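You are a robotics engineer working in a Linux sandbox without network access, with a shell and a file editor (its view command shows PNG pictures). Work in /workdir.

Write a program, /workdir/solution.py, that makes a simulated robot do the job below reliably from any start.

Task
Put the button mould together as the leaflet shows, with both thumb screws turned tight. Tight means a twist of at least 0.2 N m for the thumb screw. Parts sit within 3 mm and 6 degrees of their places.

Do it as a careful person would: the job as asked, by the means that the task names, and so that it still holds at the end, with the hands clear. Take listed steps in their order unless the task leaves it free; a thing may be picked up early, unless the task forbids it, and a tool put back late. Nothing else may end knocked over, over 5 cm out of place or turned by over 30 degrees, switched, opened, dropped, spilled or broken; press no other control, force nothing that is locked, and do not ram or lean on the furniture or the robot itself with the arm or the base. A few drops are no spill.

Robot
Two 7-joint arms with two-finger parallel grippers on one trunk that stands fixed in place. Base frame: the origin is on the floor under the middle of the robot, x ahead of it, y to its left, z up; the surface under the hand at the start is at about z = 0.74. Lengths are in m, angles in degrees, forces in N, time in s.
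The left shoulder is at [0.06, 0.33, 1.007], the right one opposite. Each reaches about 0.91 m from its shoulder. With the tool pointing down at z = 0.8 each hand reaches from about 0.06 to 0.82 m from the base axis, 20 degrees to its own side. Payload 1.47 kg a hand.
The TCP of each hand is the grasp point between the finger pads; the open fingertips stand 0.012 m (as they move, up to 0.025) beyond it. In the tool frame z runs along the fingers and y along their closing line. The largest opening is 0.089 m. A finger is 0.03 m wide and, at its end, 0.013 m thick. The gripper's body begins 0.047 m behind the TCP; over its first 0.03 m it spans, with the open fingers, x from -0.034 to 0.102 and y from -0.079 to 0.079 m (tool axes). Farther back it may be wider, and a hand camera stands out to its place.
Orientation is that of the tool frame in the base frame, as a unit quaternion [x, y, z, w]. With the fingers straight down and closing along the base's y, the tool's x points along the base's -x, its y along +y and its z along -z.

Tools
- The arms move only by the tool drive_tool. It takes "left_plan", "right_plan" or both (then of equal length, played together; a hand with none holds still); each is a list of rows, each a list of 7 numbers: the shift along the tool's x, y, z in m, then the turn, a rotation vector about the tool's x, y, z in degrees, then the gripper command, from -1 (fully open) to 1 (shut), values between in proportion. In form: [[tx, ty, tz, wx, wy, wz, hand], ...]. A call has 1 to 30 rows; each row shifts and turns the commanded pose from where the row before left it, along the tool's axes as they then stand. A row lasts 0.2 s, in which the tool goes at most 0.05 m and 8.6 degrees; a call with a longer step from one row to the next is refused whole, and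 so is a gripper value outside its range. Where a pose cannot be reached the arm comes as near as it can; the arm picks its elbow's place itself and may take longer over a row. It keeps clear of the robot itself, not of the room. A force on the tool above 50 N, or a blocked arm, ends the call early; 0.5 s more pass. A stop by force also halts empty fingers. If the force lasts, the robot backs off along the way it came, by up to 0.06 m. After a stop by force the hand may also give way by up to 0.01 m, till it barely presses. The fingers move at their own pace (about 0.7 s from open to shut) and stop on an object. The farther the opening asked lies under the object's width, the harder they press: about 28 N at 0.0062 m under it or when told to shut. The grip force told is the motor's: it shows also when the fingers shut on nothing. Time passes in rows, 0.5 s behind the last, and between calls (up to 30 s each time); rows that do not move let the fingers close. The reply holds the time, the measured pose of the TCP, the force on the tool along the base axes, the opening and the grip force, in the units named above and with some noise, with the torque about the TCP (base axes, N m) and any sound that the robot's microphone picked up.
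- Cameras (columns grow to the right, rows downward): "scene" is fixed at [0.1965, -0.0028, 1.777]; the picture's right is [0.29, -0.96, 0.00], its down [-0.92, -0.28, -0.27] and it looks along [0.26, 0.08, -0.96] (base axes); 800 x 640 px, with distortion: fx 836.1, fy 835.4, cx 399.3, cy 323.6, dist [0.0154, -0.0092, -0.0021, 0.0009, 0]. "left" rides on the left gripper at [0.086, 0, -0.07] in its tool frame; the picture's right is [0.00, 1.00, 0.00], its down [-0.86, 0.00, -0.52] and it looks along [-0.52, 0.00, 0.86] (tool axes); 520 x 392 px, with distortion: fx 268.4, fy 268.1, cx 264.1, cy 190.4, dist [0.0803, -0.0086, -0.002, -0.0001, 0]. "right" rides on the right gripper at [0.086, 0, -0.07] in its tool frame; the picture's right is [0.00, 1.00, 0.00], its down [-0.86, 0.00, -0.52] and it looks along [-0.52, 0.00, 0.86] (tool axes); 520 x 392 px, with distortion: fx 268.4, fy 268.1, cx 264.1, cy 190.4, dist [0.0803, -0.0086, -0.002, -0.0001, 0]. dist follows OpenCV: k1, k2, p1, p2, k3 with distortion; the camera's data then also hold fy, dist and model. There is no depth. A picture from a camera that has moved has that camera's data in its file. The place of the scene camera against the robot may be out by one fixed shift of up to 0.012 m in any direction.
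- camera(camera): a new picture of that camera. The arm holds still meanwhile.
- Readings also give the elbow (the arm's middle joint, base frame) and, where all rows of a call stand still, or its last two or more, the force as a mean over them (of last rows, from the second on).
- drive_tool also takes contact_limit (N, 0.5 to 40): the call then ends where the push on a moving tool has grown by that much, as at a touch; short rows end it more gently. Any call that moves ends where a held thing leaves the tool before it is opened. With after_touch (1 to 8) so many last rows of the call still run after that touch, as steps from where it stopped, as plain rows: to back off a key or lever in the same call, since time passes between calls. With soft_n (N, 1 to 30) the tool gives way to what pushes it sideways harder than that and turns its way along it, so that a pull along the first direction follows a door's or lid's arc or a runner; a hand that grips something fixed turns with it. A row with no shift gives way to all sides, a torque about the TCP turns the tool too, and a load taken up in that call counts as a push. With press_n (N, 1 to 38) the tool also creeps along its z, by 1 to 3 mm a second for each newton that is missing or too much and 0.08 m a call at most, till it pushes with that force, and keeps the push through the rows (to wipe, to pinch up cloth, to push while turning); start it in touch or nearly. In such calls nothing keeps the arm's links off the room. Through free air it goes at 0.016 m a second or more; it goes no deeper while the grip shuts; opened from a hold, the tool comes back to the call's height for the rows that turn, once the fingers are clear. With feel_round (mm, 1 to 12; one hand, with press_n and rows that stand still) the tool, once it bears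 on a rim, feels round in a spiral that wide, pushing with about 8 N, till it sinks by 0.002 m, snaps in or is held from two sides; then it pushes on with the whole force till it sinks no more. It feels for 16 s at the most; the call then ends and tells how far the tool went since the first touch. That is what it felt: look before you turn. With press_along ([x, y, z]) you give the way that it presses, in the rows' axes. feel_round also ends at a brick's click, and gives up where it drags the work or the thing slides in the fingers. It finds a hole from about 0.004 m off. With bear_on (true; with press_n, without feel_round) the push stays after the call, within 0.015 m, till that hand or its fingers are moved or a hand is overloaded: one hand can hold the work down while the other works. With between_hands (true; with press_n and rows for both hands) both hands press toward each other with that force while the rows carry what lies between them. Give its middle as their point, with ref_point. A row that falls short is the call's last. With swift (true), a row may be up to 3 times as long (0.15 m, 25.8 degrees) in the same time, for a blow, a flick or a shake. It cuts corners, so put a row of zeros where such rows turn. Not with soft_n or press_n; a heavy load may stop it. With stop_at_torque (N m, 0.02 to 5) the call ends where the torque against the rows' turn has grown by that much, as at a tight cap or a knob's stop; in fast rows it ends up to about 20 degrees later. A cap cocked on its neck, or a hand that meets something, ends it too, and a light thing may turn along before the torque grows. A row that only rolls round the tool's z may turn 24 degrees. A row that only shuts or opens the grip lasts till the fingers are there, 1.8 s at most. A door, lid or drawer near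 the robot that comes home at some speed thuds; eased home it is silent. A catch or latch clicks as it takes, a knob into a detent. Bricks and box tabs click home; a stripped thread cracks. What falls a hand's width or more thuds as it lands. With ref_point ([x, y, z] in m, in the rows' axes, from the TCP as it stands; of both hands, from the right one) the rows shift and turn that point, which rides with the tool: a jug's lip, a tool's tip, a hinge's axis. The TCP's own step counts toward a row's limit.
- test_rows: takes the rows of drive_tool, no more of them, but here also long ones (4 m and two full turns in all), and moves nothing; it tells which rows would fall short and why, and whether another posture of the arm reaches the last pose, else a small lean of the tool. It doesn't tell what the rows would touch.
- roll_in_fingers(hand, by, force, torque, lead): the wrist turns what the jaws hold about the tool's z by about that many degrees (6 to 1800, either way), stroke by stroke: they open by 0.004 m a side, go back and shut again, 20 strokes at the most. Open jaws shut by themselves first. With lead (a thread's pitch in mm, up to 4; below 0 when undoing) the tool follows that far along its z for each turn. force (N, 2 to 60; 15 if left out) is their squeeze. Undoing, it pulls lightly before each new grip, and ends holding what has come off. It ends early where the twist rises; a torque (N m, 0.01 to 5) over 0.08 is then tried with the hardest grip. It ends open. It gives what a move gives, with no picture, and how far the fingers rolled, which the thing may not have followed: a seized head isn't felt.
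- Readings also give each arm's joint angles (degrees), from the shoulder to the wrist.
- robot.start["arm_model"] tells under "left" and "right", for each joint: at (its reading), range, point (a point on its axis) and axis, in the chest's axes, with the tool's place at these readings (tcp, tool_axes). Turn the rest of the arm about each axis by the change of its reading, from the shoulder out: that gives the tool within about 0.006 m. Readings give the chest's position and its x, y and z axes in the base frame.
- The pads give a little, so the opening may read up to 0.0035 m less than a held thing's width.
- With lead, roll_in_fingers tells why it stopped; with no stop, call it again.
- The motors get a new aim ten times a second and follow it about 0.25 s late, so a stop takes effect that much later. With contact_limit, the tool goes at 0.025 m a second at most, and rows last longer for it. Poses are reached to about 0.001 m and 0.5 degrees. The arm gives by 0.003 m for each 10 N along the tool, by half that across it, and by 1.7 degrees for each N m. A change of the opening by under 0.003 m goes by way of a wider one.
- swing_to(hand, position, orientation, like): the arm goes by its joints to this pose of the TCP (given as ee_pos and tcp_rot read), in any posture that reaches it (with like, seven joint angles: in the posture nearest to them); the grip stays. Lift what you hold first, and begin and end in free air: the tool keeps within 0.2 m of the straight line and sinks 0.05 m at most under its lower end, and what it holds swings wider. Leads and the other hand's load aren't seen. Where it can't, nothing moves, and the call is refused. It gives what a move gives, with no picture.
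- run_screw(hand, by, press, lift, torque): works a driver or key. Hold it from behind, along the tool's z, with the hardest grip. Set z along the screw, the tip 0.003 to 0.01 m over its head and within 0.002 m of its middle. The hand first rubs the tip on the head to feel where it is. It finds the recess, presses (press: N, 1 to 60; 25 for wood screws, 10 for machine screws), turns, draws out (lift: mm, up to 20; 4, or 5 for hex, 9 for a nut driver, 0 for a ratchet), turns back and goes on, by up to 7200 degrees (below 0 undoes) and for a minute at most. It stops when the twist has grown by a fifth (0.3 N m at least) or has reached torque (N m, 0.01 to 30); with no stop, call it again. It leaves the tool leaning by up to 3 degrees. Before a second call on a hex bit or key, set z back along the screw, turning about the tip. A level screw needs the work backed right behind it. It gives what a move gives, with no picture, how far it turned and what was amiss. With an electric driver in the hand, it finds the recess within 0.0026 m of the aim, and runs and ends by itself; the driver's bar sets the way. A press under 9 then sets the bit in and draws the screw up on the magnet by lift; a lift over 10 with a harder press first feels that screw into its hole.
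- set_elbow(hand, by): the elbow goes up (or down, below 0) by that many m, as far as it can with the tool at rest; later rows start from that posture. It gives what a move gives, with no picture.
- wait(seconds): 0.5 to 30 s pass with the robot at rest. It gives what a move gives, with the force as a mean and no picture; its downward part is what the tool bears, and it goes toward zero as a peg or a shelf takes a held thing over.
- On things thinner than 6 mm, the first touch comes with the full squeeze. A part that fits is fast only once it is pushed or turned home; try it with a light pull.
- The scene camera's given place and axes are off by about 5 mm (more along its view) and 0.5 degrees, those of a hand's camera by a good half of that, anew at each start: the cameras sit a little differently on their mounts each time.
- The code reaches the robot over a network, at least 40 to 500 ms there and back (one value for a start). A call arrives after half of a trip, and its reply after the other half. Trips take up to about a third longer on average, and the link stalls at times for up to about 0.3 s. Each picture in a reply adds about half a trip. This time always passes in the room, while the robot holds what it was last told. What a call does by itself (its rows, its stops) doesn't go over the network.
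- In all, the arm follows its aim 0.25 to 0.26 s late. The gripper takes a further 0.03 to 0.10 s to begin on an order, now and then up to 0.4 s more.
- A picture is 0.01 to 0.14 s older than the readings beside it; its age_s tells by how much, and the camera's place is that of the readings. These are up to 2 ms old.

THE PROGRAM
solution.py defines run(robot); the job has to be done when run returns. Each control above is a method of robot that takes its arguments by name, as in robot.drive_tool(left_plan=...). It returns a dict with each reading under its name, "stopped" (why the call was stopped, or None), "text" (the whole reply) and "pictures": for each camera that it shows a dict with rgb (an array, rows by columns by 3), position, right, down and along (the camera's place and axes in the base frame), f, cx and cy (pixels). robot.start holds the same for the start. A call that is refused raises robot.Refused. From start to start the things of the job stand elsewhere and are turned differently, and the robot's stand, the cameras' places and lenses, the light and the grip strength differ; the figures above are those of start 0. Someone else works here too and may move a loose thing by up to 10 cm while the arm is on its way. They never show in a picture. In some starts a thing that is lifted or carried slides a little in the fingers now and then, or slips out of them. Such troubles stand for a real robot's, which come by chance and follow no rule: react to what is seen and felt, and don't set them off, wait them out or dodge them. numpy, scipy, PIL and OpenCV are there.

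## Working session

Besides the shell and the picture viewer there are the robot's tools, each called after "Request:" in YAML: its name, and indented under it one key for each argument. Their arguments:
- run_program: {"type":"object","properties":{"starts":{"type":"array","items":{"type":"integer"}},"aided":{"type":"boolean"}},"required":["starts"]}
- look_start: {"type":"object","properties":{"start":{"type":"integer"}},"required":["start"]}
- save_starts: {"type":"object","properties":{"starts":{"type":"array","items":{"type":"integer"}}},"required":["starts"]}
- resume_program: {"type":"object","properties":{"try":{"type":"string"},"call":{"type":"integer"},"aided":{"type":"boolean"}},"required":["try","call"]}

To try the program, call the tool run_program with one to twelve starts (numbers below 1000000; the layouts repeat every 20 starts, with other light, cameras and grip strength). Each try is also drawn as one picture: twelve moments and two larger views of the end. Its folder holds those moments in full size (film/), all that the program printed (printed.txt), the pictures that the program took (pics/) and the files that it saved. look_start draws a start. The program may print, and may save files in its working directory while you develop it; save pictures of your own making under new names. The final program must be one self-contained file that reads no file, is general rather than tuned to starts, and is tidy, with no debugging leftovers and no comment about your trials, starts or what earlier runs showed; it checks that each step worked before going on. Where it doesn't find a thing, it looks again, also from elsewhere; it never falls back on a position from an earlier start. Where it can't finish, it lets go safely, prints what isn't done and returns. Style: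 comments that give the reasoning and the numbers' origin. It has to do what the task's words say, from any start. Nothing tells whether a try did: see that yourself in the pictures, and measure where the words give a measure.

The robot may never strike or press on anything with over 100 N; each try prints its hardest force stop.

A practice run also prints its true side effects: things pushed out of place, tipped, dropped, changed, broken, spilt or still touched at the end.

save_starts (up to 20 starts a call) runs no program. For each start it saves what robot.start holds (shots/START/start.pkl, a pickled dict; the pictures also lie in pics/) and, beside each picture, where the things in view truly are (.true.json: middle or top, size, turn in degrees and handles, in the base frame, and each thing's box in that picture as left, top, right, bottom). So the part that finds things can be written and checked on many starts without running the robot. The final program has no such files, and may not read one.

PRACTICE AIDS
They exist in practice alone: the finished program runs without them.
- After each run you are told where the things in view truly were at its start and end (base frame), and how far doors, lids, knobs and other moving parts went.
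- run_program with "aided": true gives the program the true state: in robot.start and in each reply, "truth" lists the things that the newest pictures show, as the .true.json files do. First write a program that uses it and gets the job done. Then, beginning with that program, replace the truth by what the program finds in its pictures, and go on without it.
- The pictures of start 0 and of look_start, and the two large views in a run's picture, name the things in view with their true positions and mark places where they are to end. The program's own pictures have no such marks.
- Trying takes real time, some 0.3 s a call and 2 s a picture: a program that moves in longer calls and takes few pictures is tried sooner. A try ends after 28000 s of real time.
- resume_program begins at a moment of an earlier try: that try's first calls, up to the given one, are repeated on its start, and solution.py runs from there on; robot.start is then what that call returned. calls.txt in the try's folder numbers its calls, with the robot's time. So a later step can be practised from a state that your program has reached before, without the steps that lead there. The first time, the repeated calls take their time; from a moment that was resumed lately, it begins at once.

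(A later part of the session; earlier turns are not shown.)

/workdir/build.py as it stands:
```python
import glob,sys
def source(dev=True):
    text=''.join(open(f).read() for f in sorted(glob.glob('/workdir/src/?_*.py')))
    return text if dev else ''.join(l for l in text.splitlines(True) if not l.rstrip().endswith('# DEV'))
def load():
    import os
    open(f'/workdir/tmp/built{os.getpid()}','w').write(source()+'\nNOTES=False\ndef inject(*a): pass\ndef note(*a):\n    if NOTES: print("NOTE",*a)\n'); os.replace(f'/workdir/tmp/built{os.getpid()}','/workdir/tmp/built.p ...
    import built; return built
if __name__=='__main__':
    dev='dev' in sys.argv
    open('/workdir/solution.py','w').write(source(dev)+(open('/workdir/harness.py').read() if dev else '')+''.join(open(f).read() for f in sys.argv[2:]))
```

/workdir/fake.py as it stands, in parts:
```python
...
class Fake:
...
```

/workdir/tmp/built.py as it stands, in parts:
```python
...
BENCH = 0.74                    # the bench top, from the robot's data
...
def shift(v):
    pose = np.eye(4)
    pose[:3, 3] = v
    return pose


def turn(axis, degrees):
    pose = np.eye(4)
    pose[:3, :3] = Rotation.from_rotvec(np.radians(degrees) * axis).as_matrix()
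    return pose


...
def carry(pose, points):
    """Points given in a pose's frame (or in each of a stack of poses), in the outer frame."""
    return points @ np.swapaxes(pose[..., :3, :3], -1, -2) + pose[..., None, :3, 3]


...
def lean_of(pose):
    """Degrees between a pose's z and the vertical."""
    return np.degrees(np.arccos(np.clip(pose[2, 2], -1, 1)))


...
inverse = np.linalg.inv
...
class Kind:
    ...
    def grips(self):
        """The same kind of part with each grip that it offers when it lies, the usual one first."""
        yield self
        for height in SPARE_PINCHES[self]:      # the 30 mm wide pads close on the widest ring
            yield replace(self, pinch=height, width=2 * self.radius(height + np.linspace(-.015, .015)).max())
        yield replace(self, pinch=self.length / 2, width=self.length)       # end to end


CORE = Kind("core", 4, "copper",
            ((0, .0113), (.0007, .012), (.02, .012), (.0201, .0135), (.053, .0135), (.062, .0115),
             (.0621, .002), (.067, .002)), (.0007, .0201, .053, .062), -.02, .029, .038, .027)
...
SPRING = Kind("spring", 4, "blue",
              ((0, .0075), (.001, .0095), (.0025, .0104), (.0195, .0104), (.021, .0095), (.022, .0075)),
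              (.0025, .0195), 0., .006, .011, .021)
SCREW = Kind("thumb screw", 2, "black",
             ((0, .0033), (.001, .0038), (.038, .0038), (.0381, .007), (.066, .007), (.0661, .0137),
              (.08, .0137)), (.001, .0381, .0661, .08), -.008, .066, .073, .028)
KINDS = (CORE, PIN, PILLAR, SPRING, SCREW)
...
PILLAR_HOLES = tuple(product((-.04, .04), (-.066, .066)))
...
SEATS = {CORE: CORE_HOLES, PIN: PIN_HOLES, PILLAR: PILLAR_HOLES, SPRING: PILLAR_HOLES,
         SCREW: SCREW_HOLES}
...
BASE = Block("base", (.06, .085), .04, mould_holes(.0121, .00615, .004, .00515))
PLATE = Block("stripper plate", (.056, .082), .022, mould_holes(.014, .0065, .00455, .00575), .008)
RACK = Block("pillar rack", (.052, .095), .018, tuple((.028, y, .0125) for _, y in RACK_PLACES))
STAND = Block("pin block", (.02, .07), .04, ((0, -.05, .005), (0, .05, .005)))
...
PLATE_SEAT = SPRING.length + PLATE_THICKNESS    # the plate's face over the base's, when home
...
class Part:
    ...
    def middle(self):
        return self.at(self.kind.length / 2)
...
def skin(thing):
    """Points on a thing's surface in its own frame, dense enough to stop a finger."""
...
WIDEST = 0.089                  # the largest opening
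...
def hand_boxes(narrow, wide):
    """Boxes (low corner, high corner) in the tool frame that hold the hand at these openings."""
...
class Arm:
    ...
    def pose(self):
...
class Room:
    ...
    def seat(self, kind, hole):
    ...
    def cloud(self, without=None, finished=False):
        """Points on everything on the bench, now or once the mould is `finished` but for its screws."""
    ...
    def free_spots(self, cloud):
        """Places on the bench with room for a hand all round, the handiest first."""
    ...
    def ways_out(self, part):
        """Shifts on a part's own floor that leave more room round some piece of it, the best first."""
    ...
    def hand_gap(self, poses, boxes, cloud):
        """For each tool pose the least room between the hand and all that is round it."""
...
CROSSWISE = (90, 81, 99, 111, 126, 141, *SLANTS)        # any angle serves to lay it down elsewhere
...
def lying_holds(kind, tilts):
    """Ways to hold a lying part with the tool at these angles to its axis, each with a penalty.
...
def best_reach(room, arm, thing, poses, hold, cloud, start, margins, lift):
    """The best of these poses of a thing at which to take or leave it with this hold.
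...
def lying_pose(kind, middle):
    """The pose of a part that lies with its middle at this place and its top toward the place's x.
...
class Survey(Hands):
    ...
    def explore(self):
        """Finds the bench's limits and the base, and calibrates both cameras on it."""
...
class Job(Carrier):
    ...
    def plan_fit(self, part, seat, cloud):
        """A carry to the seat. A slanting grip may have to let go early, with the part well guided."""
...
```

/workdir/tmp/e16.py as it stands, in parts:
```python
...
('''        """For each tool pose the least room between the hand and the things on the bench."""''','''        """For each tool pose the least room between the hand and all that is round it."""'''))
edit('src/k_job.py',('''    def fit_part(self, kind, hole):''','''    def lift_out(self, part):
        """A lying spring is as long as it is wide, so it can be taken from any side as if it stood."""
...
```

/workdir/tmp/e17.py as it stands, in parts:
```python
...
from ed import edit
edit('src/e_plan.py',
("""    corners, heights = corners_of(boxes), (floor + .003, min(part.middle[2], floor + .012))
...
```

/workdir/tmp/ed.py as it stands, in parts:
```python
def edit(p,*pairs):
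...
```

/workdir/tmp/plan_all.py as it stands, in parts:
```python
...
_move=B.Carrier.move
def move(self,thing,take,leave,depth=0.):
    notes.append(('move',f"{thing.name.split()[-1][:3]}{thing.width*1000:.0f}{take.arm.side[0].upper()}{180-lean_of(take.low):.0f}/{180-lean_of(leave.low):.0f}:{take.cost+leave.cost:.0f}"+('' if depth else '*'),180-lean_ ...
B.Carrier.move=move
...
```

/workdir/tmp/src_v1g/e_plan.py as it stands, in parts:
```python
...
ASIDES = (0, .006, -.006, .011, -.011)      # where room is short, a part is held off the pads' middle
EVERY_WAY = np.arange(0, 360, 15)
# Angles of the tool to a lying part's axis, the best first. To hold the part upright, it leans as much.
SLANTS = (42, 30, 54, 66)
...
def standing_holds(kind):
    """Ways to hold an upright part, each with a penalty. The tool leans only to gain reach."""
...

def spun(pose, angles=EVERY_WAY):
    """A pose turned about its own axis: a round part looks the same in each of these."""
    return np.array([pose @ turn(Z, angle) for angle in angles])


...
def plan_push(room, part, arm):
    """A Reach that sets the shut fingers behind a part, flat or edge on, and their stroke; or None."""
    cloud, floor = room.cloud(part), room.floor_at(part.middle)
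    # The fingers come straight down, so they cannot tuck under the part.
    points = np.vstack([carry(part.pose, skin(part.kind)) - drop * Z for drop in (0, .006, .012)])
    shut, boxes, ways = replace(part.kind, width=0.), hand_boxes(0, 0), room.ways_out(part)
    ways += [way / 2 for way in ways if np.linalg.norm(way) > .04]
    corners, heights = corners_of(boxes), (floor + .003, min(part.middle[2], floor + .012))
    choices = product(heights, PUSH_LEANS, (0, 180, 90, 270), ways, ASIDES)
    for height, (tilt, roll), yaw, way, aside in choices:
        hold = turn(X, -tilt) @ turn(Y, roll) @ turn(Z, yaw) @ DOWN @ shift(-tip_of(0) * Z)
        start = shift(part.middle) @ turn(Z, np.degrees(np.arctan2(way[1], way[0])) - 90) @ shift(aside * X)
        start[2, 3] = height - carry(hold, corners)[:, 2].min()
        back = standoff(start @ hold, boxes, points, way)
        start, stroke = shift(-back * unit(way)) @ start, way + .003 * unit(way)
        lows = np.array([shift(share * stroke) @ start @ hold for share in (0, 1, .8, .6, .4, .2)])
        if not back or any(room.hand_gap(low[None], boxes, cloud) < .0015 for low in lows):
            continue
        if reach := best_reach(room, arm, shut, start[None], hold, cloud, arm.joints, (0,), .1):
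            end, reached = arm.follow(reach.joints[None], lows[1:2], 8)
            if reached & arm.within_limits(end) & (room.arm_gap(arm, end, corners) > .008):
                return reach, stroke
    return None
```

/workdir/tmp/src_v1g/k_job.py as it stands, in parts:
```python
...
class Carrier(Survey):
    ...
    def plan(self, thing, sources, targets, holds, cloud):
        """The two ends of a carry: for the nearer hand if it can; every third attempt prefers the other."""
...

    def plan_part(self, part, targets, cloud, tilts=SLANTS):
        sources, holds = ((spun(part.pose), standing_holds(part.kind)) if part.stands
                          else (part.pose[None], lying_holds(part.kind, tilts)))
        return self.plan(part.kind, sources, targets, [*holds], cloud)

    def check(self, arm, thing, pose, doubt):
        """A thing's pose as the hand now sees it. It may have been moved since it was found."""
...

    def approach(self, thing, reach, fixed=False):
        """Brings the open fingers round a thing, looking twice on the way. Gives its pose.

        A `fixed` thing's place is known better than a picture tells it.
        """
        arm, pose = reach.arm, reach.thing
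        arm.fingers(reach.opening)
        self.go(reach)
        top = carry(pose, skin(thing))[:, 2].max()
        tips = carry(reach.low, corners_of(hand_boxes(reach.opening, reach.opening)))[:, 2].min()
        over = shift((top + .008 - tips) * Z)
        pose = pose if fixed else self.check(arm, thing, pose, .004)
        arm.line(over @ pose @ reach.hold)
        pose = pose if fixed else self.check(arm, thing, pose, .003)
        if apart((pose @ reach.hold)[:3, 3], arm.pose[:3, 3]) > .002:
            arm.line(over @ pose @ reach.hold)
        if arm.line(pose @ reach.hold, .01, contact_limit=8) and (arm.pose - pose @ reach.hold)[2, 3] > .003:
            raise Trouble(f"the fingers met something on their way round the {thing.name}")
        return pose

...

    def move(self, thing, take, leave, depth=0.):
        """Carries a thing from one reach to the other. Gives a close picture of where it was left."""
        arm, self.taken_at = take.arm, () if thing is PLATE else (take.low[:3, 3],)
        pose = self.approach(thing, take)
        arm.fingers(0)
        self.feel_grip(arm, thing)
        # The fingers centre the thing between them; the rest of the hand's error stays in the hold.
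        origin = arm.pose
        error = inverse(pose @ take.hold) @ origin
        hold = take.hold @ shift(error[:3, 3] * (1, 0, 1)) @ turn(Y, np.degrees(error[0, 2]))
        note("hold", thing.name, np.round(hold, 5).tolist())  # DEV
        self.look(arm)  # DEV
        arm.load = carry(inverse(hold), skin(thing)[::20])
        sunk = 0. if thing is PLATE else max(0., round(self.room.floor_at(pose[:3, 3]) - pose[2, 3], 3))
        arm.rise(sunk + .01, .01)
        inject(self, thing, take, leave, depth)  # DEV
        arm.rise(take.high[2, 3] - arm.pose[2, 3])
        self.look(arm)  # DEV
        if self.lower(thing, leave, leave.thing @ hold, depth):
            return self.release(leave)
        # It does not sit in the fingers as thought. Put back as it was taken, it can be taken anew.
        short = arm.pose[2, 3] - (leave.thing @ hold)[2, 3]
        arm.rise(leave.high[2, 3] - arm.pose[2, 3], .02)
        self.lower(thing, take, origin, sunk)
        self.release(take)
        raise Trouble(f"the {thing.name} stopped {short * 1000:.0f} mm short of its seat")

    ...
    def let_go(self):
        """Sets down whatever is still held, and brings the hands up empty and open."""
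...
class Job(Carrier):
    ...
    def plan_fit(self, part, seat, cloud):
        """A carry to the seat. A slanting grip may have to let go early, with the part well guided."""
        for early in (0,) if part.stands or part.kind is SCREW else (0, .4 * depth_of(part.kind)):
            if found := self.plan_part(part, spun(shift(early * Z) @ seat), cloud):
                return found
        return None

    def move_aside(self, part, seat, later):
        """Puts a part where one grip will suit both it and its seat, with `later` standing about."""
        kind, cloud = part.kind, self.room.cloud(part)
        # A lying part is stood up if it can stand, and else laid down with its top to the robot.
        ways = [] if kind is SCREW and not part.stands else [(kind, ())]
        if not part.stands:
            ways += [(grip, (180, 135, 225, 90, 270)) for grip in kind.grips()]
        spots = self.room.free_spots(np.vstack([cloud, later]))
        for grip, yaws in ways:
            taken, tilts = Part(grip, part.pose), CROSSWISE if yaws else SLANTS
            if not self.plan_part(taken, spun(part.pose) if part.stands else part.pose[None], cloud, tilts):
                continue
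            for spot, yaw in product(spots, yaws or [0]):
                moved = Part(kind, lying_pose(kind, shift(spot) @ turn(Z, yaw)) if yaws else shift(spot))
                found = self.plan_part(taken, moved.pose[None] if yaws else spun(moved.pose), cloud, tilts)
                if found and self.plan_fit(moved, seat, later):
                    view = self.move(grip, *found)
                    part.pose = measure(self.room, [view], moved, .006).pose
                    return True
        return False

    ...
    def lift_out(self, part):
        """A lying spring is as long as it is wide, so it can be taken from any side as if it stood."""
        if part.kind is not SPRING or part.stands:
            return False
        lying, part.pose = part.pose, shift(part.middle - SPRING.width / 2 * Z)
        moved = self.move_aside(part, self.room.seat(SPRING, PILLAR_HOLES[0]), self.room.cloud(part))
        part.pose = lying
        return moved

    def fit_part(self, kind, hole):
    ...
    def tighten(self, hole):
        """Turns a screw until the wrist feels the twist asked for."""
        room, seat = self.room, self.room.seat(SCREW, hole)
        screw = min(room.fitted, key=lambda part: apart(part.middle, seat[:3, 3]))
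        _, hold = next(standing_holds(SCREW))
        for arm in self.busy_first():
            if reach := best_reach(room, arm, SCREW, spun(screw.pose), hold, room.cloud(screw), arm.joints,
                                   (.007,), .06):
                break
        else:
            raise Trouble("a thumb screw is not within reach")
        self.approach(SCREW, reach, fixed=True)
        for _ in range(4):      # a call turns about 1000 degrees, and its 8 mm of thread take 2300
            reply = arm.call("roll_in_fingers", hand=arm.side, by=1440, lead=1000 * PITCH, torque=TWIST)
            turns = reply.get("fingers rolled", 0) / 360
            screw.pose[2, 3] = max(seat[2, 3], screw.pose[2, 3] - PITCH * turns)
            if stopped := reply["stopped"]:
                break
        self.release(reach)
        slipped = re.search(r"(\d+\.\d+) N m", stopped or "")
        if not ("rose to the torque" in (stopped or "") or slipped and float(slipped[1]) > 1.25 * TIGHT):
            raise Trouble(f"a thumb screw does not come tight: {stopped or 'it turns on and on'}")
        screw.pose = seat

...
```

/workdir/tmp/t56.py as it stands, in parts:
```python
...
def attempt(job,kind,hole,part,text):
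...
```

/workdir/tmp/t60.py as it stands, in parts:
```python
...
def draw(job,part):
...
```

```bash
cd /workdir && sed -n '/^def attempt/,/^if __name__/p' tmp/t56.py | cut -c1-240; cat > tmp/t93.py <<'EOF'
"""The end scenes of run 029, for the planner."""
import sys; sys.path.insert(0,'/workdir'); sys.path.insert(0,'/workdir/tmp')
from t60 import *
POSES=pickle.load(open('tmp/poses29.pkl','rb'))
def scene29(key):
    run='029_start'+key[:3]; s=int(key[:3])%20; kind=CORE if s==0 else SCREW
    job=J(fake.Fake(B,s)); job.s=s; job.explore(); room=job.room
    d=pickle.load(open(f'tmp/world_{run}.pkl','rb')); room.front,room.wall,room.neighbour,room.leaflet=d['lim']
    room.blocks={b:d['blocks'][b.name] for b in (BASE,PLATE,RACK,STAND)}
    for k in KINDS:
        room.loose=[p for p in room.loose if p.kind is not k]
        room.fitted+=[Part(k,shift(.007*Z*(k is SCREW))@room.seat(k,h)) for h in SEATS[k][::-1][:k.count-(k is kind)]]
        if k is kind: break
    if kind is SCREW: room.blocks[PLATE]=room.blocks[BASE]@shift(PLATE_SEAT*Z); room.plate_is_on=True
    part=Part(kind,POSES[key]); room.loose.append(part); room.missing=lambda k:0
    return job,kind,SEATS[kind][0],part,key
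def gaps(job,part):
    room=job.room; cloud=room.cloud(part)
    for grip in part.kind.grips():
        best=[]
        for margin in (.004,.002):
            rows=[]
            for pen,hold in lying_holds(grip,CROSSWISE):
                for roll in (0,6,-6,12,-12,20,-20):
                    low=part.pose@turn(Z,roll)@hold; g=room.hand_gap(low[None],hand_boxes(grip.width,min(WIDEST,grip.width+2*margin)),cloud)[0]
                    rows.append((round(g*1000,1),roll,round(180-lean_of(low))))
            best.append((max(r for r in rows if r[1]==0),max(rows)))
        print('  ',grip.pinch,round(grip.width,3),[[tuple(map(float,x)) for x in b] for b in best])
if __name__=='__main__':
    ims=[]
    for key in sys.argv[1:]:
        sc=scene29(key); ims.append(draw(sc[0],sc[3])); print(key); gaps(sc[0],sc[3]); print('  ways',[np.round(w[:2]*1000).tolist() for w in sc[0].room.ways_out(sc[3])][:6])
    cv2.imwrite(f'tmp/m.png',np.hstack(ims))
EOF
(ulimit -v 3500000; OMP_NUM_THREADS=1 timeout 500 python3 tmp/t93.py 220a 220b 223 225)
```

```text
def attempt(job,kind,hole,part,text):
    t=time.time(); log=[]
    for job.failures in range(1,7):
        notes.clear()
        try: job.fit_part(kind,hole); log.append('ok'); text+=' '+' '.join(n[1] for n in notes if n[0]=='move'); break
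        except B.Trouble as e:
            p=[n for n in notes if n[0]=='push']
            if not p and 'brought' in str(e): log.append('lifted out'); break
            if not p and ('free way' in str(e) or 'another part' in str(e)): log.append(str(e)[:14]); job.let_go(); continue
            if not p: log.append('FAIL '+str(e)); break
            stroke=p[0][-1]; part.pose=shift(stroke-.004*unit(stroke))@part.pose; log.append(f'push {np.round(stroke[:2]*1000)} t{p[0][4]}'); job.let_go()
    print(text,log,round(time.time()-t),flush=True)
if __name__=='__main__':
220a
   0.038 0.027 [[(0.0, 0.0, 71.0), (0.0, 20.0, 73.0)], [(0.0, 0.0, 71.0), (0.0, 20.0, 73.0)]]
   0.055 0.027 [[(0.0, 0.0, 71.0), (0.0, 20.0, 73.0)], [(0.0, 0.0, 71.0), (0.0, 20.0, 73.0)]]
   0.004 0.024 [[(0.0, 0.0, 71.0), (0.0, 12.0, 12.0)], [(0.0, 0.0, 71.0), (-0.0, 12.0, 19.0)]]
   0.0335 0.067 [[(-2.3, 0.0, 39.0), (0.0, 20.0, 20.0)], [(-1.6, 0.0, 28.0), (0.0, 20.0, 24.0)]]
  ways [[80.0, 67.0], [40.0, 69.0], [27.0, 75.0], [61.0, 73.0], [91.0, 52.0], [11.0, 64.0]]
220b
   0.038 0.027 [[(0.0, 0.0, 84.0), (0.0, 20.0, 74.0)], [(0.0, 0.0, 84.0), (0.0, 20.0, 74.0)]]
   0.055 0.027 [[(0.0, 0.0, 72.0), (0.0, 20.0, 19.0)], [(0.0, 0.0, 72.0), (0.0, 20.0, 21.0)]]
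   0.004 0.024 [[(0.0, 0.0, 84.0), (0.0, 20.0, 85.0)], [(0.0, 0.0, 84.0), (0.0, 20.0, 85.0)]]
   0.0335 0.067 [[(-3.7, 0.0, 41.0), (0.0, 20.0, 24.0)], [(-2.9, 0.0, 41.0), (0.0, 20.0, 24.0)]]
  ways [[36.0, 99.0], [53.0, 91.0], [12.0, -33.0], [13.0, -22.0], [13.0, -15.0], [11.0, -10.0]]
223
   0.073 0.028 [[(0.0, 0.0, 81.0), (0.0, 20.0, 81.0)], [(0.0, 0.0, 81.0), (0.0, 20.0, 81.0)]]
   0.047 0.014 [[(11.7, 0.0, 69.0), (11.8, 6.0, 69.0)], [(11.7, 0.0, 69.0), (11.8, 6.0, 69.0)]]
   0.015 0.008 [[(44.3, 0.0, 39.0), (44.3, 20.0, 39.0)], [(44.4, 0.0, 39.0), (44.4, 20.0, 39.0)]]
   0.04 0.08 [[(-17.9, 0.0, 90.0), (-17.9, 20.0, 90.0)], [(-15.9, 0.0, 90.0), (-15.9, 20.0, 90.0)]]
  ways []
225
   0.073 0.028 [[(0.0, 0.0, 60.0), (0.0, 12.0, 60.0)], [(0.0, 0.0, 60.0), (0.0, 12.0, 60.0)]]
   0.047 0.014 [[(0.0, 0.0, 60.0), (0.0, 12.0, 60.0)], [(0.0, 0.0, 60.0), (0.0, 20.0, 62.0)]]
   0.015 0.008 [[(0.0, 0.0, 60.0), (0.0, 20.0, 62.0)], [(0.0, 0.0, 60.0), (0.0, 20.0, 62.0)]]
   0.04 0.08 [[(-2.5, 0.0, 9.0), (0.0, 20.0, 9.0)], [(-2.2, 0.0, 9.0), (0.0, 20.0, 9.0)]]
  ways [[14.0, 5.0], [13.0, 7.0], [15.0, 13.0], [15.0, 3.0], [10.0, 0.0], [10.0, -2.0]]
```

View /workdir/tmp/m.png

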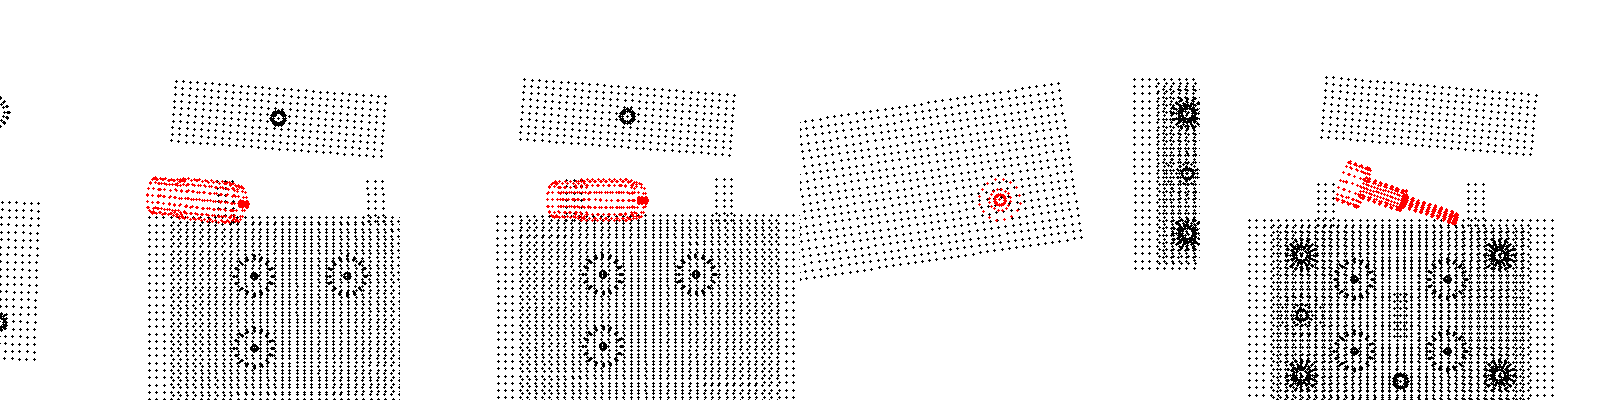

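```bash
cd /workdir && cat > tmp/e19.py <<'EOF'
import sys; sys.path.insert(0,'/workdir/tmp')
from ed import edit
edit('src/e_plan.py',
("""        if not back or any(room.hand_gap(low[None], boxes, cloud) < .0015 for low in lows):
""","""        # Half the longest part and half a finger make 6 cm; from farther back, the camera would push.
        if not 0 < back < .06 or any(room.hand_gap(low[None], boxes, cloud) < .0015 for low in lows):
"""),
('''def spun(pose, angles=EVERY_WAY):
    """A pose turned about its own axis: a round part looks the same in each of these."""
    return np.array([pose @ turn(Z, angle) for angle in angles])
''','''def spun(pose):
    """The poses that come to the same for a grip: a round part on end offers every side."""
    return np.array([pose @ turn(Z, angle) for angle in range(0, 360, 15 if abs(pose[2, 2]) > .9 else 360)])
'''),
("""EVERY_WAY = np.arange(0, 360, 15)
""",""))
edit('src/k_job.py',
("""        sources, holds = ((spun(part.pose), standing_holds(part.kind)) if part.stands
                          else (part.pose[None], lying_holds(part.kind, tilts)))
        return self.plan(part.kind, sources, targets, [*holds], cloud)
""","""        holds = standing_holds(part.kind) if part.stands else lying_holds(part.kind, tilts)
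        return self.plan(part.kind, spun(part.pose), spun(target), [*holds], cloud)
"""),
("def plan_part(self, part, targets, cloud, tilts=SLANTS):","def plan_part(self, part, target, cloud, tilts=SLANTS):"),
("self.plan_part(part, spun(shift(early * Z) @ seat), cloud)","self.plan_part(part, shift(early * Z) @ seat, cloud)"),
("self.plan_part(taken, spun(part.pose) if part.stands else part.pose[None], cloud, tilts)","self.plan_part(taken, part.pose, cloud, tilts)"),
("self.plan_part(taken, moved.pose[None] if yaws else spun(moved.pose), cloud, tilts)","self.plan_part(taken, moved.pose, cloud, tilts)"),
("""    def approach(self, thing, reach, fixed=False):
        \"\"\"Brings the open fingers round a thing, looking twice on the way. Gives its pose.

        A `fixed` thing's place is known better than a picture tells it.
""","""    def approach(self, thing, reach, known):
        \"\"\"Brings the open fingers round a thing, and gives its pose.

        It looks twice on the way, unless the pose is `known` better than one picture tells it.
"""),
("pose = pose if fixed else self.check(arm, thing, pose, .004)","pose = pose if known else self.check(arm, thing, pose, .004)"),
("pose = pose if fixed else self.check(arm, thing, pose, .003)","pose = pose if known else self.check(arm, thing, pose, .003)"),
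("self.approach(SCREW, reach, fixed=True)","self.approach(SCREW, reach, known=True)"),
("def move(self, thing, take, leave, depth=0.):","def move(self, thing, take, leave, depth=0., known=False):"),
("pose = self.approach(thing, take)","pose = self.approach(thing, take, known)"),
("def move_aside(self, part, seat, later):","def move_aside(self, part, seat, later, known=False):"),
("view = self.move(grip, *found)","view = self.move(grip, *found, known=known)"),
('''        """A lying spring is as long as it is wide, so it can be taken from any side as if it stood."""
        if part.kind is not SPRING or part.stands:
            return False
        lying, part.pose = part.pose, shift(part.middle - SPRING.width / 2 * Z)
        moved = self.move_aside(part, self.room.seat(SPRING, PILLAR_HOLES[0]), self.room.cloud(part))
        part.pose = lying
        return moved
''','''        """Moves aside a fallen part as if it were posed more handily.

        A spring is as long as it is wide, so it can be taken from any side as if it stood. Another
        part that leans by up to 30 degrees can be taken with a level hand, as if it lay flat.
        """
        kind, (x, y, z) = part.kind, part.pose[:3, 2]
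        if part.stands or kind is not SPRING and not .2 < abs(z) < .5:
            return False
        place = shift((*part.middle[:2], BENCH)) @ turn(Z, np.degrees(np.arctan2(y, x)))
        under = carry(part.pose, skin(kind))[:, 2].min() - BENCH
        handy = Part(kind, shift(under * Z) @ (place if kind is SPRING else lying_pose(kind, place)))
        self.room.loose[self.room.loose.index(part)] = handy
        moved = self.move_aside(handy, self.room.seat(kind, SEATS[kind][0]), self.room.cloud(handy), True)
        self.room.loose[self.room.loose.index(handy)] = part
        return moved
'''))
edit('src/k_job.py',
('''        handy = Part(kind, shift(under * Z) @ (place if kind is SPRING else lying_pose(kind, place)))
        self.room.loose[self.room.loose.index(part)] = handy
        moved = self.move_aside(handy, self.room.seat(kind, SEATS[kind][0]), self.room.cloud(handy), True)
        self.room.loose[self.room.loose.index(handy)] = part
        return moved
''','''        part.pose = shift(under * Z) @ (place if kind is SPRING else lying_pose(kind, place))
        moved = self.move_aside(part, self.room.seat(kind, SEATS[kind][0]), self.room.cloud(part), known=True)
        part.pose = fallen
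        return moved
'''),
("kind, (x, y, z) = part.kind, part.pose[:3, 2]","kind, fallen, (x, y, z) = part.kind, part.pose, part.pose[:3, 2]"))
edit('tmp/plan_all.py',("def move(self,thing,take,leave,depth=0.):","def move(self,thing,take,leave,depth=0.,known=False):"),("_move(self,thing,take,leave,depth)","_move(self,thing,take,leave,depth,known)"))
edit('tmp/t56.py',("log.append('lifted out'); break","log.append('lifted out '+' '.join(n[1] for n in notes if n[0]=='move')); break"))
EOF
python3 tmp/e19.py; grep -n "spun\|EVERY_WAY" src/*.py | cut -c1-150; cat > tmp/t94.py <<'EOF'
import sys; sys.path.insert(0,'/workdir'); sys.path.insert(0,'/workdir/tmp')
from t93 import *
for key in sys.argv[1:]: attempt(*scene29(key))
EOF
export OMP_NUM_THREADS=1; (timeout 500 python3 tmp/t94.py 220a 223 > tmp/o0.txt 2>&1 &); timeout 500 python3 tmp/t94.py 220b; sleep 10; cat tmp/o0.txt
```

```text
src/e_plan.py:98:def spun(pose):
src/k_job.py:20:        return self.plan(part.kind, spun(part.pose), spun(target), [*holds], cloud)
src/k_job.py:316:            if reach := best_reach(room, arm, SCREW, spun(screw.pose), hold, room.cloud(screw), arm.joints,
220b ['lifted out cor67R0/0:2*'] 35
220a ['lifted out cor67R0/0:3*'] 37
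```

```bash
cd /workdir && sleep 30; cat tmp/o0.txt; pgrep -fa t94; for s in 220 223; do grep -n "TROUBLE" -B1 runs/029_start$s/trace.txt | grep "#" | cut -c1-40 | head -8 | tr '\n' ';'; echo; done
```

```text
220a ['lifted out cor67R0/0:3*'] 37
7363 timeout 500 python3 tmp/t94.py 220a 223
69-  #51 camera left;255-  #166 drive_tool left t=412.6 [521.;313-  #196 drive_tool left t=519.5 [427.;371-  #226 drive_tool left t=626.3 [428.;431-  #256 drive_tool left t=732.8 [427.;491-  #286 drive_tool left t=838.3 [428.;551-  #318 drive_tool left t=948.2 [427.;
97-  #73 camera right;245-  #172 swing_to left t=369.6 [365.3 ;477-  #348 camera left;733-  #527 swing_to left t=1012.0 [625.6;872-  #634 camera left;
```

```bash
cd /workdir && for i in $(seq 50); do pgrep -f t94 >/dev/null || break; sleep 6; done; cat tmp/o0.txt
```

```text
220a ['lifted out cor67R0/0:3*'] 37
```

```bash
cd /workdir && pkill -f t94; cat > tmp/t95.py <<'EOF'
import sys; sys.path.insert(0,'/workdir'); sys.path.insert(0,'/workdir/tmp')
from t93 import *
job,kind,hole,part,_=scene29('223'); room=job.room; cloud=room.cloud(part); arm=job.left
t=time.time(); print('direct',job.plan_fit(part,room.seat(kind,hole),cloud),time.time()-t,flush=True)
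spots=room.free_spots(cloud); print(np.round(spots,2).tolist())
for grip in list(kind.grips())[1:3]:
    t=time.time(); rows=[]
    for pen,hold in lying_holds(grip,CROSSWISE):
        take=best_reach(room,arm,grip,spun(part.pose),hold,cloud,arm.joints,(.011,.007,.004),.1)
        if take:
            rows.append((round(180-lean_of(take.low)),''.join(str(int(bool(best_reach(room,arm,grip,lying_pose(kind,shift(spots[0])@turn(Z,y))[None],hold,cloud,take.joints,(.004,.0025),.1)))) for y in (180,135,225,90,270))))
    print(grip.pinch,rows,round(time.time()-t),flush=True)
EOF
OMP_NUM_THREADS=1 timeout 400 python3 tmp/t95.py
```

```text
direct None 9.685089588165283
[[0.53, 0.21, 0.74], [0.51, -0.25, 0.74], [0.51, 0.29, 0.74], [0.53, 0.13, 0.74], [0.51, -0.33, 0.74]]
0.047 [(39, '00000'), (39, '00000')] 18
0.015 [(54, '00000'), (54, '00000'), (39, '00000'), (39, '00000')] 17
```

```bash
cd /workdir && cat > tmp/e20.py <<'EOF'
import sys; sys.path.insert(0,'/workdir/tmp')
from ed import edit
edit('src/k_job.py',
("""        kind, cloud = part.kind, self.room.cloud(part)
        # A lying part is stood up if it can stand, and else laid down with its top to the robot.
""","""        kind, cloud, inverted = part.kind, self.room.cloud(part), lean_of(part.pose) > 155
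        # A lying part is stood up if it can stand, and else laid down with its top to the robot.
        # One that stands on its head can only be laid the other way; the next attempt turns it round.
"""),
("""            ways += [(grip, (180, 135, 225, 90, 270)) for grip in kind.grips()]
""","""            ways += [(grip, (0, 45, 315) if inverted else (180, 135, 225, 90, 270)) for grip in kind.grips()]
"""),
("if found and self.plan_fit(moved, seat, later):","if found and (inverted or self.plan_fit(moved, seat, later)):"))
EOF
python3 tmp/e20.py; cat > tmp/t96.py <<'EOF'
import sys; sys.path.insert(0,'/workdir'); sys.path.insert(0,'/workdir/tmp')
from t93 import *
job,kind,hole,part,_=scene29('223')
for job.failures in range(0,3):
    t=time.time(); notes.clear()
    try: job.fit_part(kind,hole); r='ok'
    except B.Trouble as e: r=str(e); job.let_go()
    print(r,[n[1] for n in notes if n[0] in('move','push')],part.middle.round(2),part.pose[:3,2].round(2),round(time.time()-t),flush=True)
    if r=='ok': break
EOF
OMP_NUM_THREADS=1 timeout 500 python3 tmp/t96.py
```

```text
(no output)
```

```bash
cd /workdir && cat > tmp/t95.py <<'EOF'
import sys; sys.path.insert(0,'/workdir'); sys.path.insert(0,'/workdir/tmp')
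from t93 import *
job,kind,hole,part,_=scene29('223'); room=job.room; cloud=room.cloud(part); arm=job.left
spots=room.free_spots(cloud)
for grip in list(kind.grips())[1:3]:
    for pen,hold in lying_holds(grip,(111,126,141)):
        low=lying_pose(kind,shift(spots[0]))@hold
        g=room.hand_gap(low[None],hand_boxes(grip.width,grip.width+.005),cloud)[0]
        take=best_reach(room,arm,grip,spun(part.pose),hold,cloud,arm.joints,(.011,.007,.004),.1)
        print(grip.pinch,round(180-lean_of(low)),'gap',round(g*1000,1),'take',bool(take),[''.join(str(int(bool(best_reach(room,arm,grip,lying_pose(kind,shift(s)@turn(Z,y))[None],hold,cloud,arm.joints,(.004,.0025),.1)))) for y in range(0,360,45)) for s in (spots[0],spots[3])],flush=True)
EOF
OMP_NUM_THREADS=1 timeout 200 python3 tmp/t95.py
```

```text
0.047 30 gap 5.0 take False ['11111111', '10111111']
0.047 30 gap 5.0 take False ['11111111', '11111111']
0.047 45 gap -4.5 take False ['00000000', '00000000']
0.047 45 gap 5.0 take False ['00000000', '00000000']
0.047 60 gap -38.1 take True ['00000000', '00000000']
0.047 60 gap 5.0 take True ['00000000', '00000000']
0.015 30 gap 4.8 take False ['00111111', '10011111']
0.015 30 gap 4.8 take False ['01111111', '11111111']
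0.015 45 gap -4.8 take True ['00000000', '00000000']
0.015 45 gap 4.8 take True ['00000000', '00000000']
0.015 60 gap -38.2 take True ['00000000', '00000000']
0.015 60 gap 4.0 take True ['00000000', '00000000']
```

```bash
cd /workdir && cat > tmp/e21.py <<'EOF'
import sys; sys.path.insert(0,'/workdir/tmp')
from ed import edit
edit('src/k_job.py',
("""        kind, cloud, inverted = part.kind, self.room.cloud(part), lean_of(part.pose) > 155
        # A lying part is stood up if it can stand, and else laid down with its top to the robot.
        # One that stands on its head can only be laid the other way; the next attempt turns it round.
""","""        kind, cloud, top = part.kind, self.room.cloud(part), shift(part.kind.length * Z)
        # One that stood on its head is let go 35 degrees short of lying; the hand cannot lean further.
        short = top @ turn(Y, 35 * (lean_of(part.pose) > 155)) @ inverse(top)
        # A lying part is stood up if it can stand, and else laid down with its top to the robot.
"""),
("""            ways += [(grip, (0, 45, 315) if inverted else (180, 135, 225, 90, 270)) for grip in kind.grips()]
""","""            ways += [(grip, (180, 135, 225, 90, 270)) for grip in kind.grips()]
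"""),
("if found and (inverted or self.plan_fit(moved, seat, later)):","if found and self.plan_fit(moved, seat, later):"),
("self.plan_part(taken, moved.pose, cloud, tilts)","self.plan_part(taken, moved.pose @ short, cloud, tilts)"))
EOF
python3 tmp/e21.py; OMP_NUM_THREADS=1 timeout 280 python3 tmp/t96.py; grep -n "TROUBLE test drop of the screw" -A3 runs/029_start223/trace.txt | cut -c1-60; sed -n '49,54p' runs/029_start220/calls.txt;  grep -E "TROUBLE no core" -B3 runs/029_start220/trace.txt | cut -c1-100
```

```text
ok ['scr14L39/25:1*', 'scr28L15/66:1'] [0.53 0.21 0.75] [-0.99  0.    0.15] 67
873:NOTE TROUBLE test drop of the screw
874-  #635 drive_tool left t=1251.2 [382.6  73.  926.9] F [-
875-  #636 drive_tool right t=1252.7 [ 331.3 -418.8 1078.9] 
876-  #637 swing_to left t=1255.1 [ 292.6   80.  1065.8] F [
49 110.4 s drive_tool
50 111.7 s drive_tool
51 112.0 s camera
52 113.6 s drive_tool
53 114.5 s drive_tool
54 116.4 s swing_to
  #137 camera left
  #138 drive_tool left t=301.5 [416.4  21.6 928.4] F [-0.2, 0.7, -0.3] o 0.035 {} |  
NOTE seat core 1 [0.  0.  1.1] 0.0 0.77
NOTE TROUBLE no core is within reach
```

```bash
cd /workdir && export OMP_NUM_THREADS=1; (timeout 400 python3 tmp/plan_all.py 2 9 12 > tmp/o0.txt 2>&1 &) ; timeout 400 python3 tmp/t82.py 222 225 2>&1 | cut -c1-200; sleep 20; cat tmp/o0.txt; rm -rf tmp/src_v1h; cp -r src tmp/src_v1h; python3 build.py; awk 'length>110' solution.py; python3 build.py dev tmp/inject3.py
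```

```text
close views 3 222 ['lifted out spr21L30/30:4*'] 11
close views 3 225 scr28L15/66:4 ['ok'] 2
```

```bash
cd /workdir && for i in $(seq 40); do pgrep -f plan_all >/dev/null || break; sleep 4; done; cat tmp/o0.txt
```

```text
2 ok 47 scr28R9/9:1* spr21L30/30:3 spr21L15/15:2 scr28L15/66:1 scr28R15/66:1
9 ok 57 scr28R18/18:4* scr28R18/18:4* cor27L15/15:2 pil12L15/15:1 pil12L15/15:1 pil12L15/15:1 spr21L30/30:2 scr28L15/66:1 scr28R15/66:1
12 ok 40 scr8R15/15:4* cor27L15/15:1 scr28L15/66:2 scr28R27/54:2
```

Request:
run_program:
  starts: [220,223,227,231,236]
  aided: true

```text
start 220: the program ran to its end; ended at 1548 s after 663 calls; force stops 0; side effects: none; picture: runs/030_start220/film.png
truly, at the start (base frame, m): guide pillar middle [0.437, 0.333, 0.778], turned 88.0 degrees; copper core middle [0.345, 0.411, 0.773], turned 32.0 degrees; die spring middle [0.567, 0.367, 0.751], turned -17.0 degrees; guide pillar middle [0.436, 0.286, 0.778], turned 88.0 degrees; copper core middle [0.476, 0.418, 0.773], turned 136.0 degrees; die spring middle [0.341, 0.059, 0.751], turned -76.0 degrees; guide pillar middle [0.434, 0.239, 0.778], turned 88.0 degrees; copper core middle [0.565, 0.304, 0.773], turned 81.0 degrees; die spring middle [0.573, 0.195, 0.751], turned -153.0 degrees; guide pillar middle [0.433, 0.192, 0.778], turned 88.0 degrees; copper core middle [0.54, 0.133, 0.773], turned 44.0 degrees; die spring middle [0.328, 0.281, 0.751], turned 146.0 degrees; brass locating pin middle [0.569, 0.005, 0.771], turned 85.0 degrees; stripper plate middle [0.432, -0.311, 0.777], turned -118.0 degrees; thumb screw middle [0.353, 0.189, 0.75], turned -53.0 degrees; thumb screw middle [0.605, -0.181, 0.75], turned 10.0 degrees
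truly, at the end (base frame, m): guide pillar middle [0.4, -0.076, 0.798], turned 47.0 degrees; copper core middle [0.416, 0.021, 0.793], turned -68.0 degrees; guide pillar middle [0.4, 0.056, 0.798], turned 45.0 degrees; copper core middle [0.416, -0.04, 0.793], turned 76.0 degrees; die spring middle [0.479, 0.056, 0.791], turned -29.0 degrees; guide pillar middle [0.48, -0.076, 0.798], turned 58.0 degrees; copper core middle [0.464, -0.041, 0.793], turned 36.0 degrees; guide pillar middle [0.48, 0.056, 0.798], turned 15.0 degrees; copper core middle [0.464, 0.022, 0.793], turned 38.0 degrees; die spring middle [0.4, 0.056, 0.791], turned 100.0 degrees; brass locating pin middle [0.396, -0.01, 0.791], turned 131.0 degrees; stripper plate middle [0.44, -0.009, 0.824], turned -90.0 degrees; thumb screw middle [0.44, 0.056, 0.812], turned 97.0 degrees; thumb screw middle [0.44, -0.076, 0.812], turned 1.0 degrees; plate rest middle [0.432, -0.311, 0.747], turned -118.0 degrees; parts block middle [0.464, 0.262, 0.749], turned -92.0 degrees
drops {('core', 1): 0.31, ('spring', 2): 0.62, ('pin', 1): 0.49}
While fitting core 1: test drop of the core.
While fitting core 3: a swing of the left arm was stopped: stopped (left hand): the held thing left the tool; the commanded pose is now the measured one.
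While fitting locating pin 1: test drop of the pin.
While fitting spring 1: stopped in row 5 (left hand): the held thing left the tool; the commanded pose is now the measured one.
While fitting spring 1: test drop of the spring.
While fitting spring 2: stopped in row 5 (left hand): the held thing left the tool; the commanded pose is now the measured one.
The mould is assembled and both screws are tight.
calls 663 sim 1547.9 real 1807 cpu 483

start 223: the program ran to its end; ended at 1761 s after 728 calls; force stops 0; side effects: none; picture: runs/030_start223/film.png
truly, at the start (base frame, m): guide pillar middle [0.346, 0.294, 0.778], turned 99.0 degrees; copper core middle [0.523, 0.363, 0.773], turned 64.0 degrees; die spring middle [0.479, 0.301, 0.751], turned -170.0 degrees; guide pillar middle [0.353, 0.247, 0.778], turned 99.0 degrees; copper core middle [0.59, 0.048, 0.773], turned -56.0 degrees; die spring middle [0.625, 0.339, 0.751], turned 50.0 degrees; guide pillar middle [0.36, 0.201, 0.778], turned 99.0 degrees; copper core middle [0.292, -0.107, 0.773], turned -179.0 degrees; die spring middle [0.538, 0.096, 0.751], turned 112.0 degrees; guide pillar middle [0.367, 0.154, 0.778], turned 99.0 degrees; copper core middle [0.598, -0.041, 0.773], turned 155.0 degrees; brass locating pin middle [0.535, -0.103, 0.771], turned 86.0 degrees; stripper plate middle [0.357, -0.316, 0.777], turned -89.0 degrees; thumb screw middle [0.581, 0.143, 0.75], turned -180.0 degrees; thumb screw middle [0.514, 0.179, 0.75], turned -33.0 degrees; parts block middle [0.535, -0.103, 0.76], turned -94.0 degrees
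truly, at the end (base frame, m): guide pillar middle [0.35, -0.076, 0.798], turned 160.0 degrees; copper core middle [0.366, -0.041, 0.793], turned 19.0 degrees; guide pillar middle [0.35, 0.056, 0.798], turned 59.0 degrees; copper core middle [0.366, 0.021, 0.793], turned -56.0 degrees; die spring middle [0.35, -0.076, 0.791], turned -9.0 degrees; guide pillar middle [0.43, -0.075, 0.798], turned 76.0 degrees; copper core middle [0.414, 0.021, 0.793], turned -179.0 degrees; guide pillar middle [0.43, 0.056, 0.798], turned 46.0 degrees; copper core middle [0.414, -0.041, 0.793], turned 149.0 degrees; brass locating pin middle [0.346, -0.01, 0.791], turned 135.0 degrees; stripper plate middle [0.39, -0.01, 0.824], turned -90.0 degrees; thumb screw middle [0.39, -0.076, 0.812], turned -117.0 degrees; thumb screw middle [0.39, 0.056, 0.812], turned -2.0 degrees; parts block middle [0.385, 0.229, 0.749], turned -82.0 degrees; plate rest middle [0.357, -0.316, 0.747], turned -89.0 degrees; empty jug shell middle [0.524, -0.602, 0.84], turned -70.0 degrees
drops {('core', 2): 0.89, ('pillar', 4): 0.3, ('screw', 1): 0.99}
While fitting core 2: stopped in row 5 (right hand): the held thing left the tool; the commanded pose is now the measured one.
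While fitting pillar 4: test drop of the pillar.
While fitting thumb screw 1: test drop of the screw.
The mould is assembled and both screws are tight.
calls 728 sim 1760.5 real 2053 cpu 530

start 227: the program ran to its end; ended at 1519 s after 494 calls; force stops 0; side effects: none; picture: runs/030_start227/film.png
truly, at the start (base frame, m): guide pillar middle [0.354, 0.337, 0.778], turned 90.0 degrees; copper core middle [0.29, 0.236, 0.773], turned 61.0 degrees; die spring middle [0.517, 0.321, 0.751], turned 47.0 degrees; guide pillar middle [0.353, 0.29, 0.778], turned 90.0 degrees; copper core middle [0.566, 0.304, 0.773], turned 117.0 degrees; die spring middle [0.36, 0.14, 0.751], turned 82.0 degrees; guide pillar middle [0.353, 0.243, 0.778], turned 90.0 degrees; copper core middle [0.474, 0.149, 0.773], turned -175.0 degrees; die spring middle [0.525, 0.151, 0.751], turned -175.0 degrees; guide pillar middle [0.352, 0.196, 0.778], turned 90.0 degrees; copper core middle [0.61, 0.105, 0.773], turned -137.0 degrees; die spring middle [0.557, 0.206, 0.751], turned -43.0 degrees; brass locating pin middle [0.52, 0.009, 0.771], turned 96.0 degrees; stripper plate middle [0.507, -0.241, 0.777], turned -71.0 degrees; thumb screw middle [0.488, 0.241, 0.75], turned 23.0 degrees; thumb screw middle [0.581, -0.057, 0.75], turned -7.0 degrees
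truly, at the end (base frame, m): guide pillar middle [0.354, 0.337, 0.778], turned 90.0 degrees; copper core middle [0.366, 0.021, 0.793], turned 61.0 degrees; die spring middle [0.517, 0.321, 0.751], turned 47.0 degrees; guide pillar middle [0.353, 0.29, 0.778], turned 90.0 degrees; copper core middle [0.366, -0.041, 0.793], turned 72.0 degrees; die spring middle [0.36, 0.14, 0.751], turned 82.0 degrees; guide pillar middle [0.353, 0.243, 0.778], turned 90.0 degrees; copper core middle [0.414, 0.021, 0.793], turned 155.0 degrees; die spring middle [0.525, 0.151, 0.751], turned -175.0 degrees; guide pillar middle [0.352, 0.196, 0.778], turned 90.0 degrees; copper core middle [0.414, -0.041, 0.793], turned -167.0 degrees; die spring middle [0.557, 0.206, 0.751], turned -43.0 degrees; brass locating pin middle [0.336, -0.042, 0.785], turned 149.0 degrees; stripper plate middle [0.507, -0.241, 0.777], turned -71.0 degrees; thumb screw middle [0.488, 0.241, 0.75], turned 23.0 degrees; thumb screw middle [0.581, -0.057, 0.75], turned -7.0 degrees
drops {('spring', 1): 0.94, ('pin', 1): 0.97, ('core', 1): 0.77}
While fitting core 1: test drop of the core.
While fitting locating pin 1: test drop of the pin.
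While fitting locating pin 1: no locating pin is within reach.
While fitting locating pin 1: no locating pin is within reach.
While fitting locating pin 1: no locating pin is within reach.
While fitting locating pin 1: no locating pin is within reach.
While fitting locating pin 1: no locating pin is within reach.
While fitting locating pin 1: no locating pin is within reach.
Not done: fitting locating pin 1, fitting pillar 1, fitting pillar 2, fitting pillar 3, fitting pillar 4, fitting spring 1, fitting spring 2, fitting spring 3, fitting spring 4, fitting the stripper plate, fitting thumb screw 1, fitting thumb screw 2, tightening screw 1, tightening screw 2, trying screw 1 again, the final check.
calls 494 sim 1518.3 real 3120 cpu 2027

start 231: the program ran to its end; ended at 1150 s after 540 calls; force stops 0; side effects: none; picture: runs/030_start231/film.png
truly, at the start (base frame, m): guide pillar middle [0.322, 0.33, 0.778], turned 90.0 degrees; copper core middle [0.326, 0.131, 0.773], turned 179.0 degrees; die spring middle [0.392, 0.393, 0.751], turned -7.0 degrees; guide pillar middle [0.322, 0.283, 0.778], turned 90.0 degrees; copper core middle [0.413, 0.131, 0.773], turned 119.0 degrees; die spring middle [0.272, 0.166, 0.751], turned -178.0 degrees; guide pillar middle [0.322, 0.236, 0.778], turned 90.0 degrees; copper core middle [0.328, 0.395, 0.773], turned -129.0 degrees; die spring middle [0.479, 0.253, 0.751], turned -70.0 degrees; guide pillar middle [0.322, 0.189, 0.778], turned 90.0 degrees; copper core middle [0.254, 0.307, 0.773], turned -118.0 degrees; die spring middle [0.395, -0.153, 0.751], turned 44.0 degrees; brass locating pin middle [0.51, -0.036, 0.771], turned 112.0 degrees; stripper plate middle [0.318, -0.286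, 0.777], turned -66.0 degrees; thumb screw middle [0.557, 0.295, 0.75], turned -151.0 degrees; thumb screw middle [0.51, -0.28, 0.75], turned -64.0 degrees
truly, at the end (base frame, m): guide pillar middle [0.3, -0.076, 0.798], turned 11.0 degrees; copper core middle [0.364, 0.021, 0.793], turned 164.0 degrees; die spring middle [0.3, -0.076, 0.791], turned -111.0 degrees; guide pillar middle [0.3, 0.056, 0.798], turned 44.0 degrees; copper core middle [0.364, -0.041, 0.793], turned 89.0 degrees; guide pillar middle [0.38, -0.076, 0.798], turned 60.0 degrees; copper core middle [0.316, -0.041, 0.793], turned 171.0 degrees; guide pillar middle [0.38, 0.056, 0.798], turned 15.0 degrees; copper core middle [0.316, 0.021, 0.793], turned -132.0 degrees; brass locating pin middle [0.296, -0.01, 0.791], turned 149.0 degrees; stripper plate middle [0.34, -0.01, 0.824], turned -90.0 degrees; thumb screw middle [0.34, 0.056, 0.812], turned -106.0 degrees; thumb screw middle [0.34, -0.076, 0.812], turned 30.0 degrees; empty jug shell middle [0.474, -0.602, 0.84], turned -70.0 degrees; parts block middle [0.35, 0.26, 0.749], turned -90.0 degrees; plate rest middle [0.318, -0.285, 0.747], turned -66.0 degrees
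drops {('plate', 1): 0.25, ('spring', 1): 0.61, ('screw', 1): 0.09}
While fitting spring 1: test drop of the spring.
While fitting the stripper plate: test drop of the plate.
While fitting thumb screw 1: test drop of the screw.
The mould is assembled and both screws are tight.
calls 540 sim 1150.1 real 1362 cpu 236

start 236: the program ran to its end; ended at 1198 s after 554 calls; force stops 0; side effects: none; picture: runs/030_start236/film.png
truly, at the start (base frame, m): guide pillar middle [0.359, 0.324, 0.778], turned 92.0 degrees; copper core middle [0.37, 0.425, 0.773], turned 154.0 degrees; die spring middle [0.281, 0.207, 0.751], turned -70.0 degrees; guide pillar middle [0.361, 0.277, 0.778], turned 92.0 degrees; copper core middle [0.634, 0.38, 0.773], turned 63.0 degrees; die spring middle [0.474, 0.22, 0.751], turned 12.0 degrees; guide pillar middle [0.363, 0.23, 0.778], turned 92.0 degrees; copper core middle [0.286, 0.274, 0.773], turned 74.0 degrees; die spring middle [0.647, 0.317, 0.751], turned 16.0 degrees; guide pillar middle [0.365, 0.183, 0.778], turned 92.0 degrees; copper core middle [0.609, 0.068, 0.773], turned 111.0 degrees; die spring middle [0.567, 0.341, 0.751], turned -154.0 degrees; brass locating pin middle [0.53, -0.036, 0.771], turned 91.0 degrees; stripper plate middle [0.518, -0.289, 0.777], turned -119.0 degrees; thumb screw middle [0.52, 0.108, 0.75], turned 110.0 degrees; thumb screw middle [0.582, -0.045, 0.75], turned -106.0 degrees
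truly, at the end (base frame, m): guide pillar middle [0.35, -0.076, 0.798], turned 117.0 degrees; copper core middle [0.366, 0.022, 0.793], turned 79.0 degrees; guide pillar middle [0.35, 0.056, 0.798], turned 59.0 degrees; copper core middle [0.366, -0.041, 0.793], turned -42.0 degrees; die spring middle [0.43, 0.055, 0.791], turned -150.0 degrees; guide pillar middle [0.43, -0.076, 0.798], turned 77.0 degrees; copper core middle [0.414, -0.041, 0.793], turned 44.0 degrees; die spring middle [0.35, -0.075, 0.791], turned -45.0 degrees; guide pillar middle [0.43, 0.056, 0.798], turned 14.0 degrees; copper core middle [0.414, 0.021, 0.793], turned 97.0 degrees; brass locating pin middle [0.346, -0.01, 0.791], turned 135.0 degrees; stripper plate middle [0.39, -0.01, 0.824], turned -90.0 degrees; thumb screw middle [0.39, 0.056, 0.812], turned 27.0 degrees; thumb screw middle [0.39, -0.076, 0.812], turned -114.0 degrees; parts block middle [0.391, 0.256, 0.749], turned -88.0 degrees; tip cushion middle [0.35, -0.585, 0.747], turned 90.0 degrees
drops {('spring', 1): 0.87, ('pillar', 4): 0.01, ('spring', 3): 0.09}
While fitting pillar 4: test drop of the pillar.
While fitting spring 1: test drop of the spring.
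While fitting spring 2: test drop of the spring.
The mould is assembled and both screws are tight.
calls 554 sim 1197.8 real 1470 cpu 314
```

```bash
cd /workdir && cp tmp/solution_v2.py solution.py
```

```text
(no output)
```

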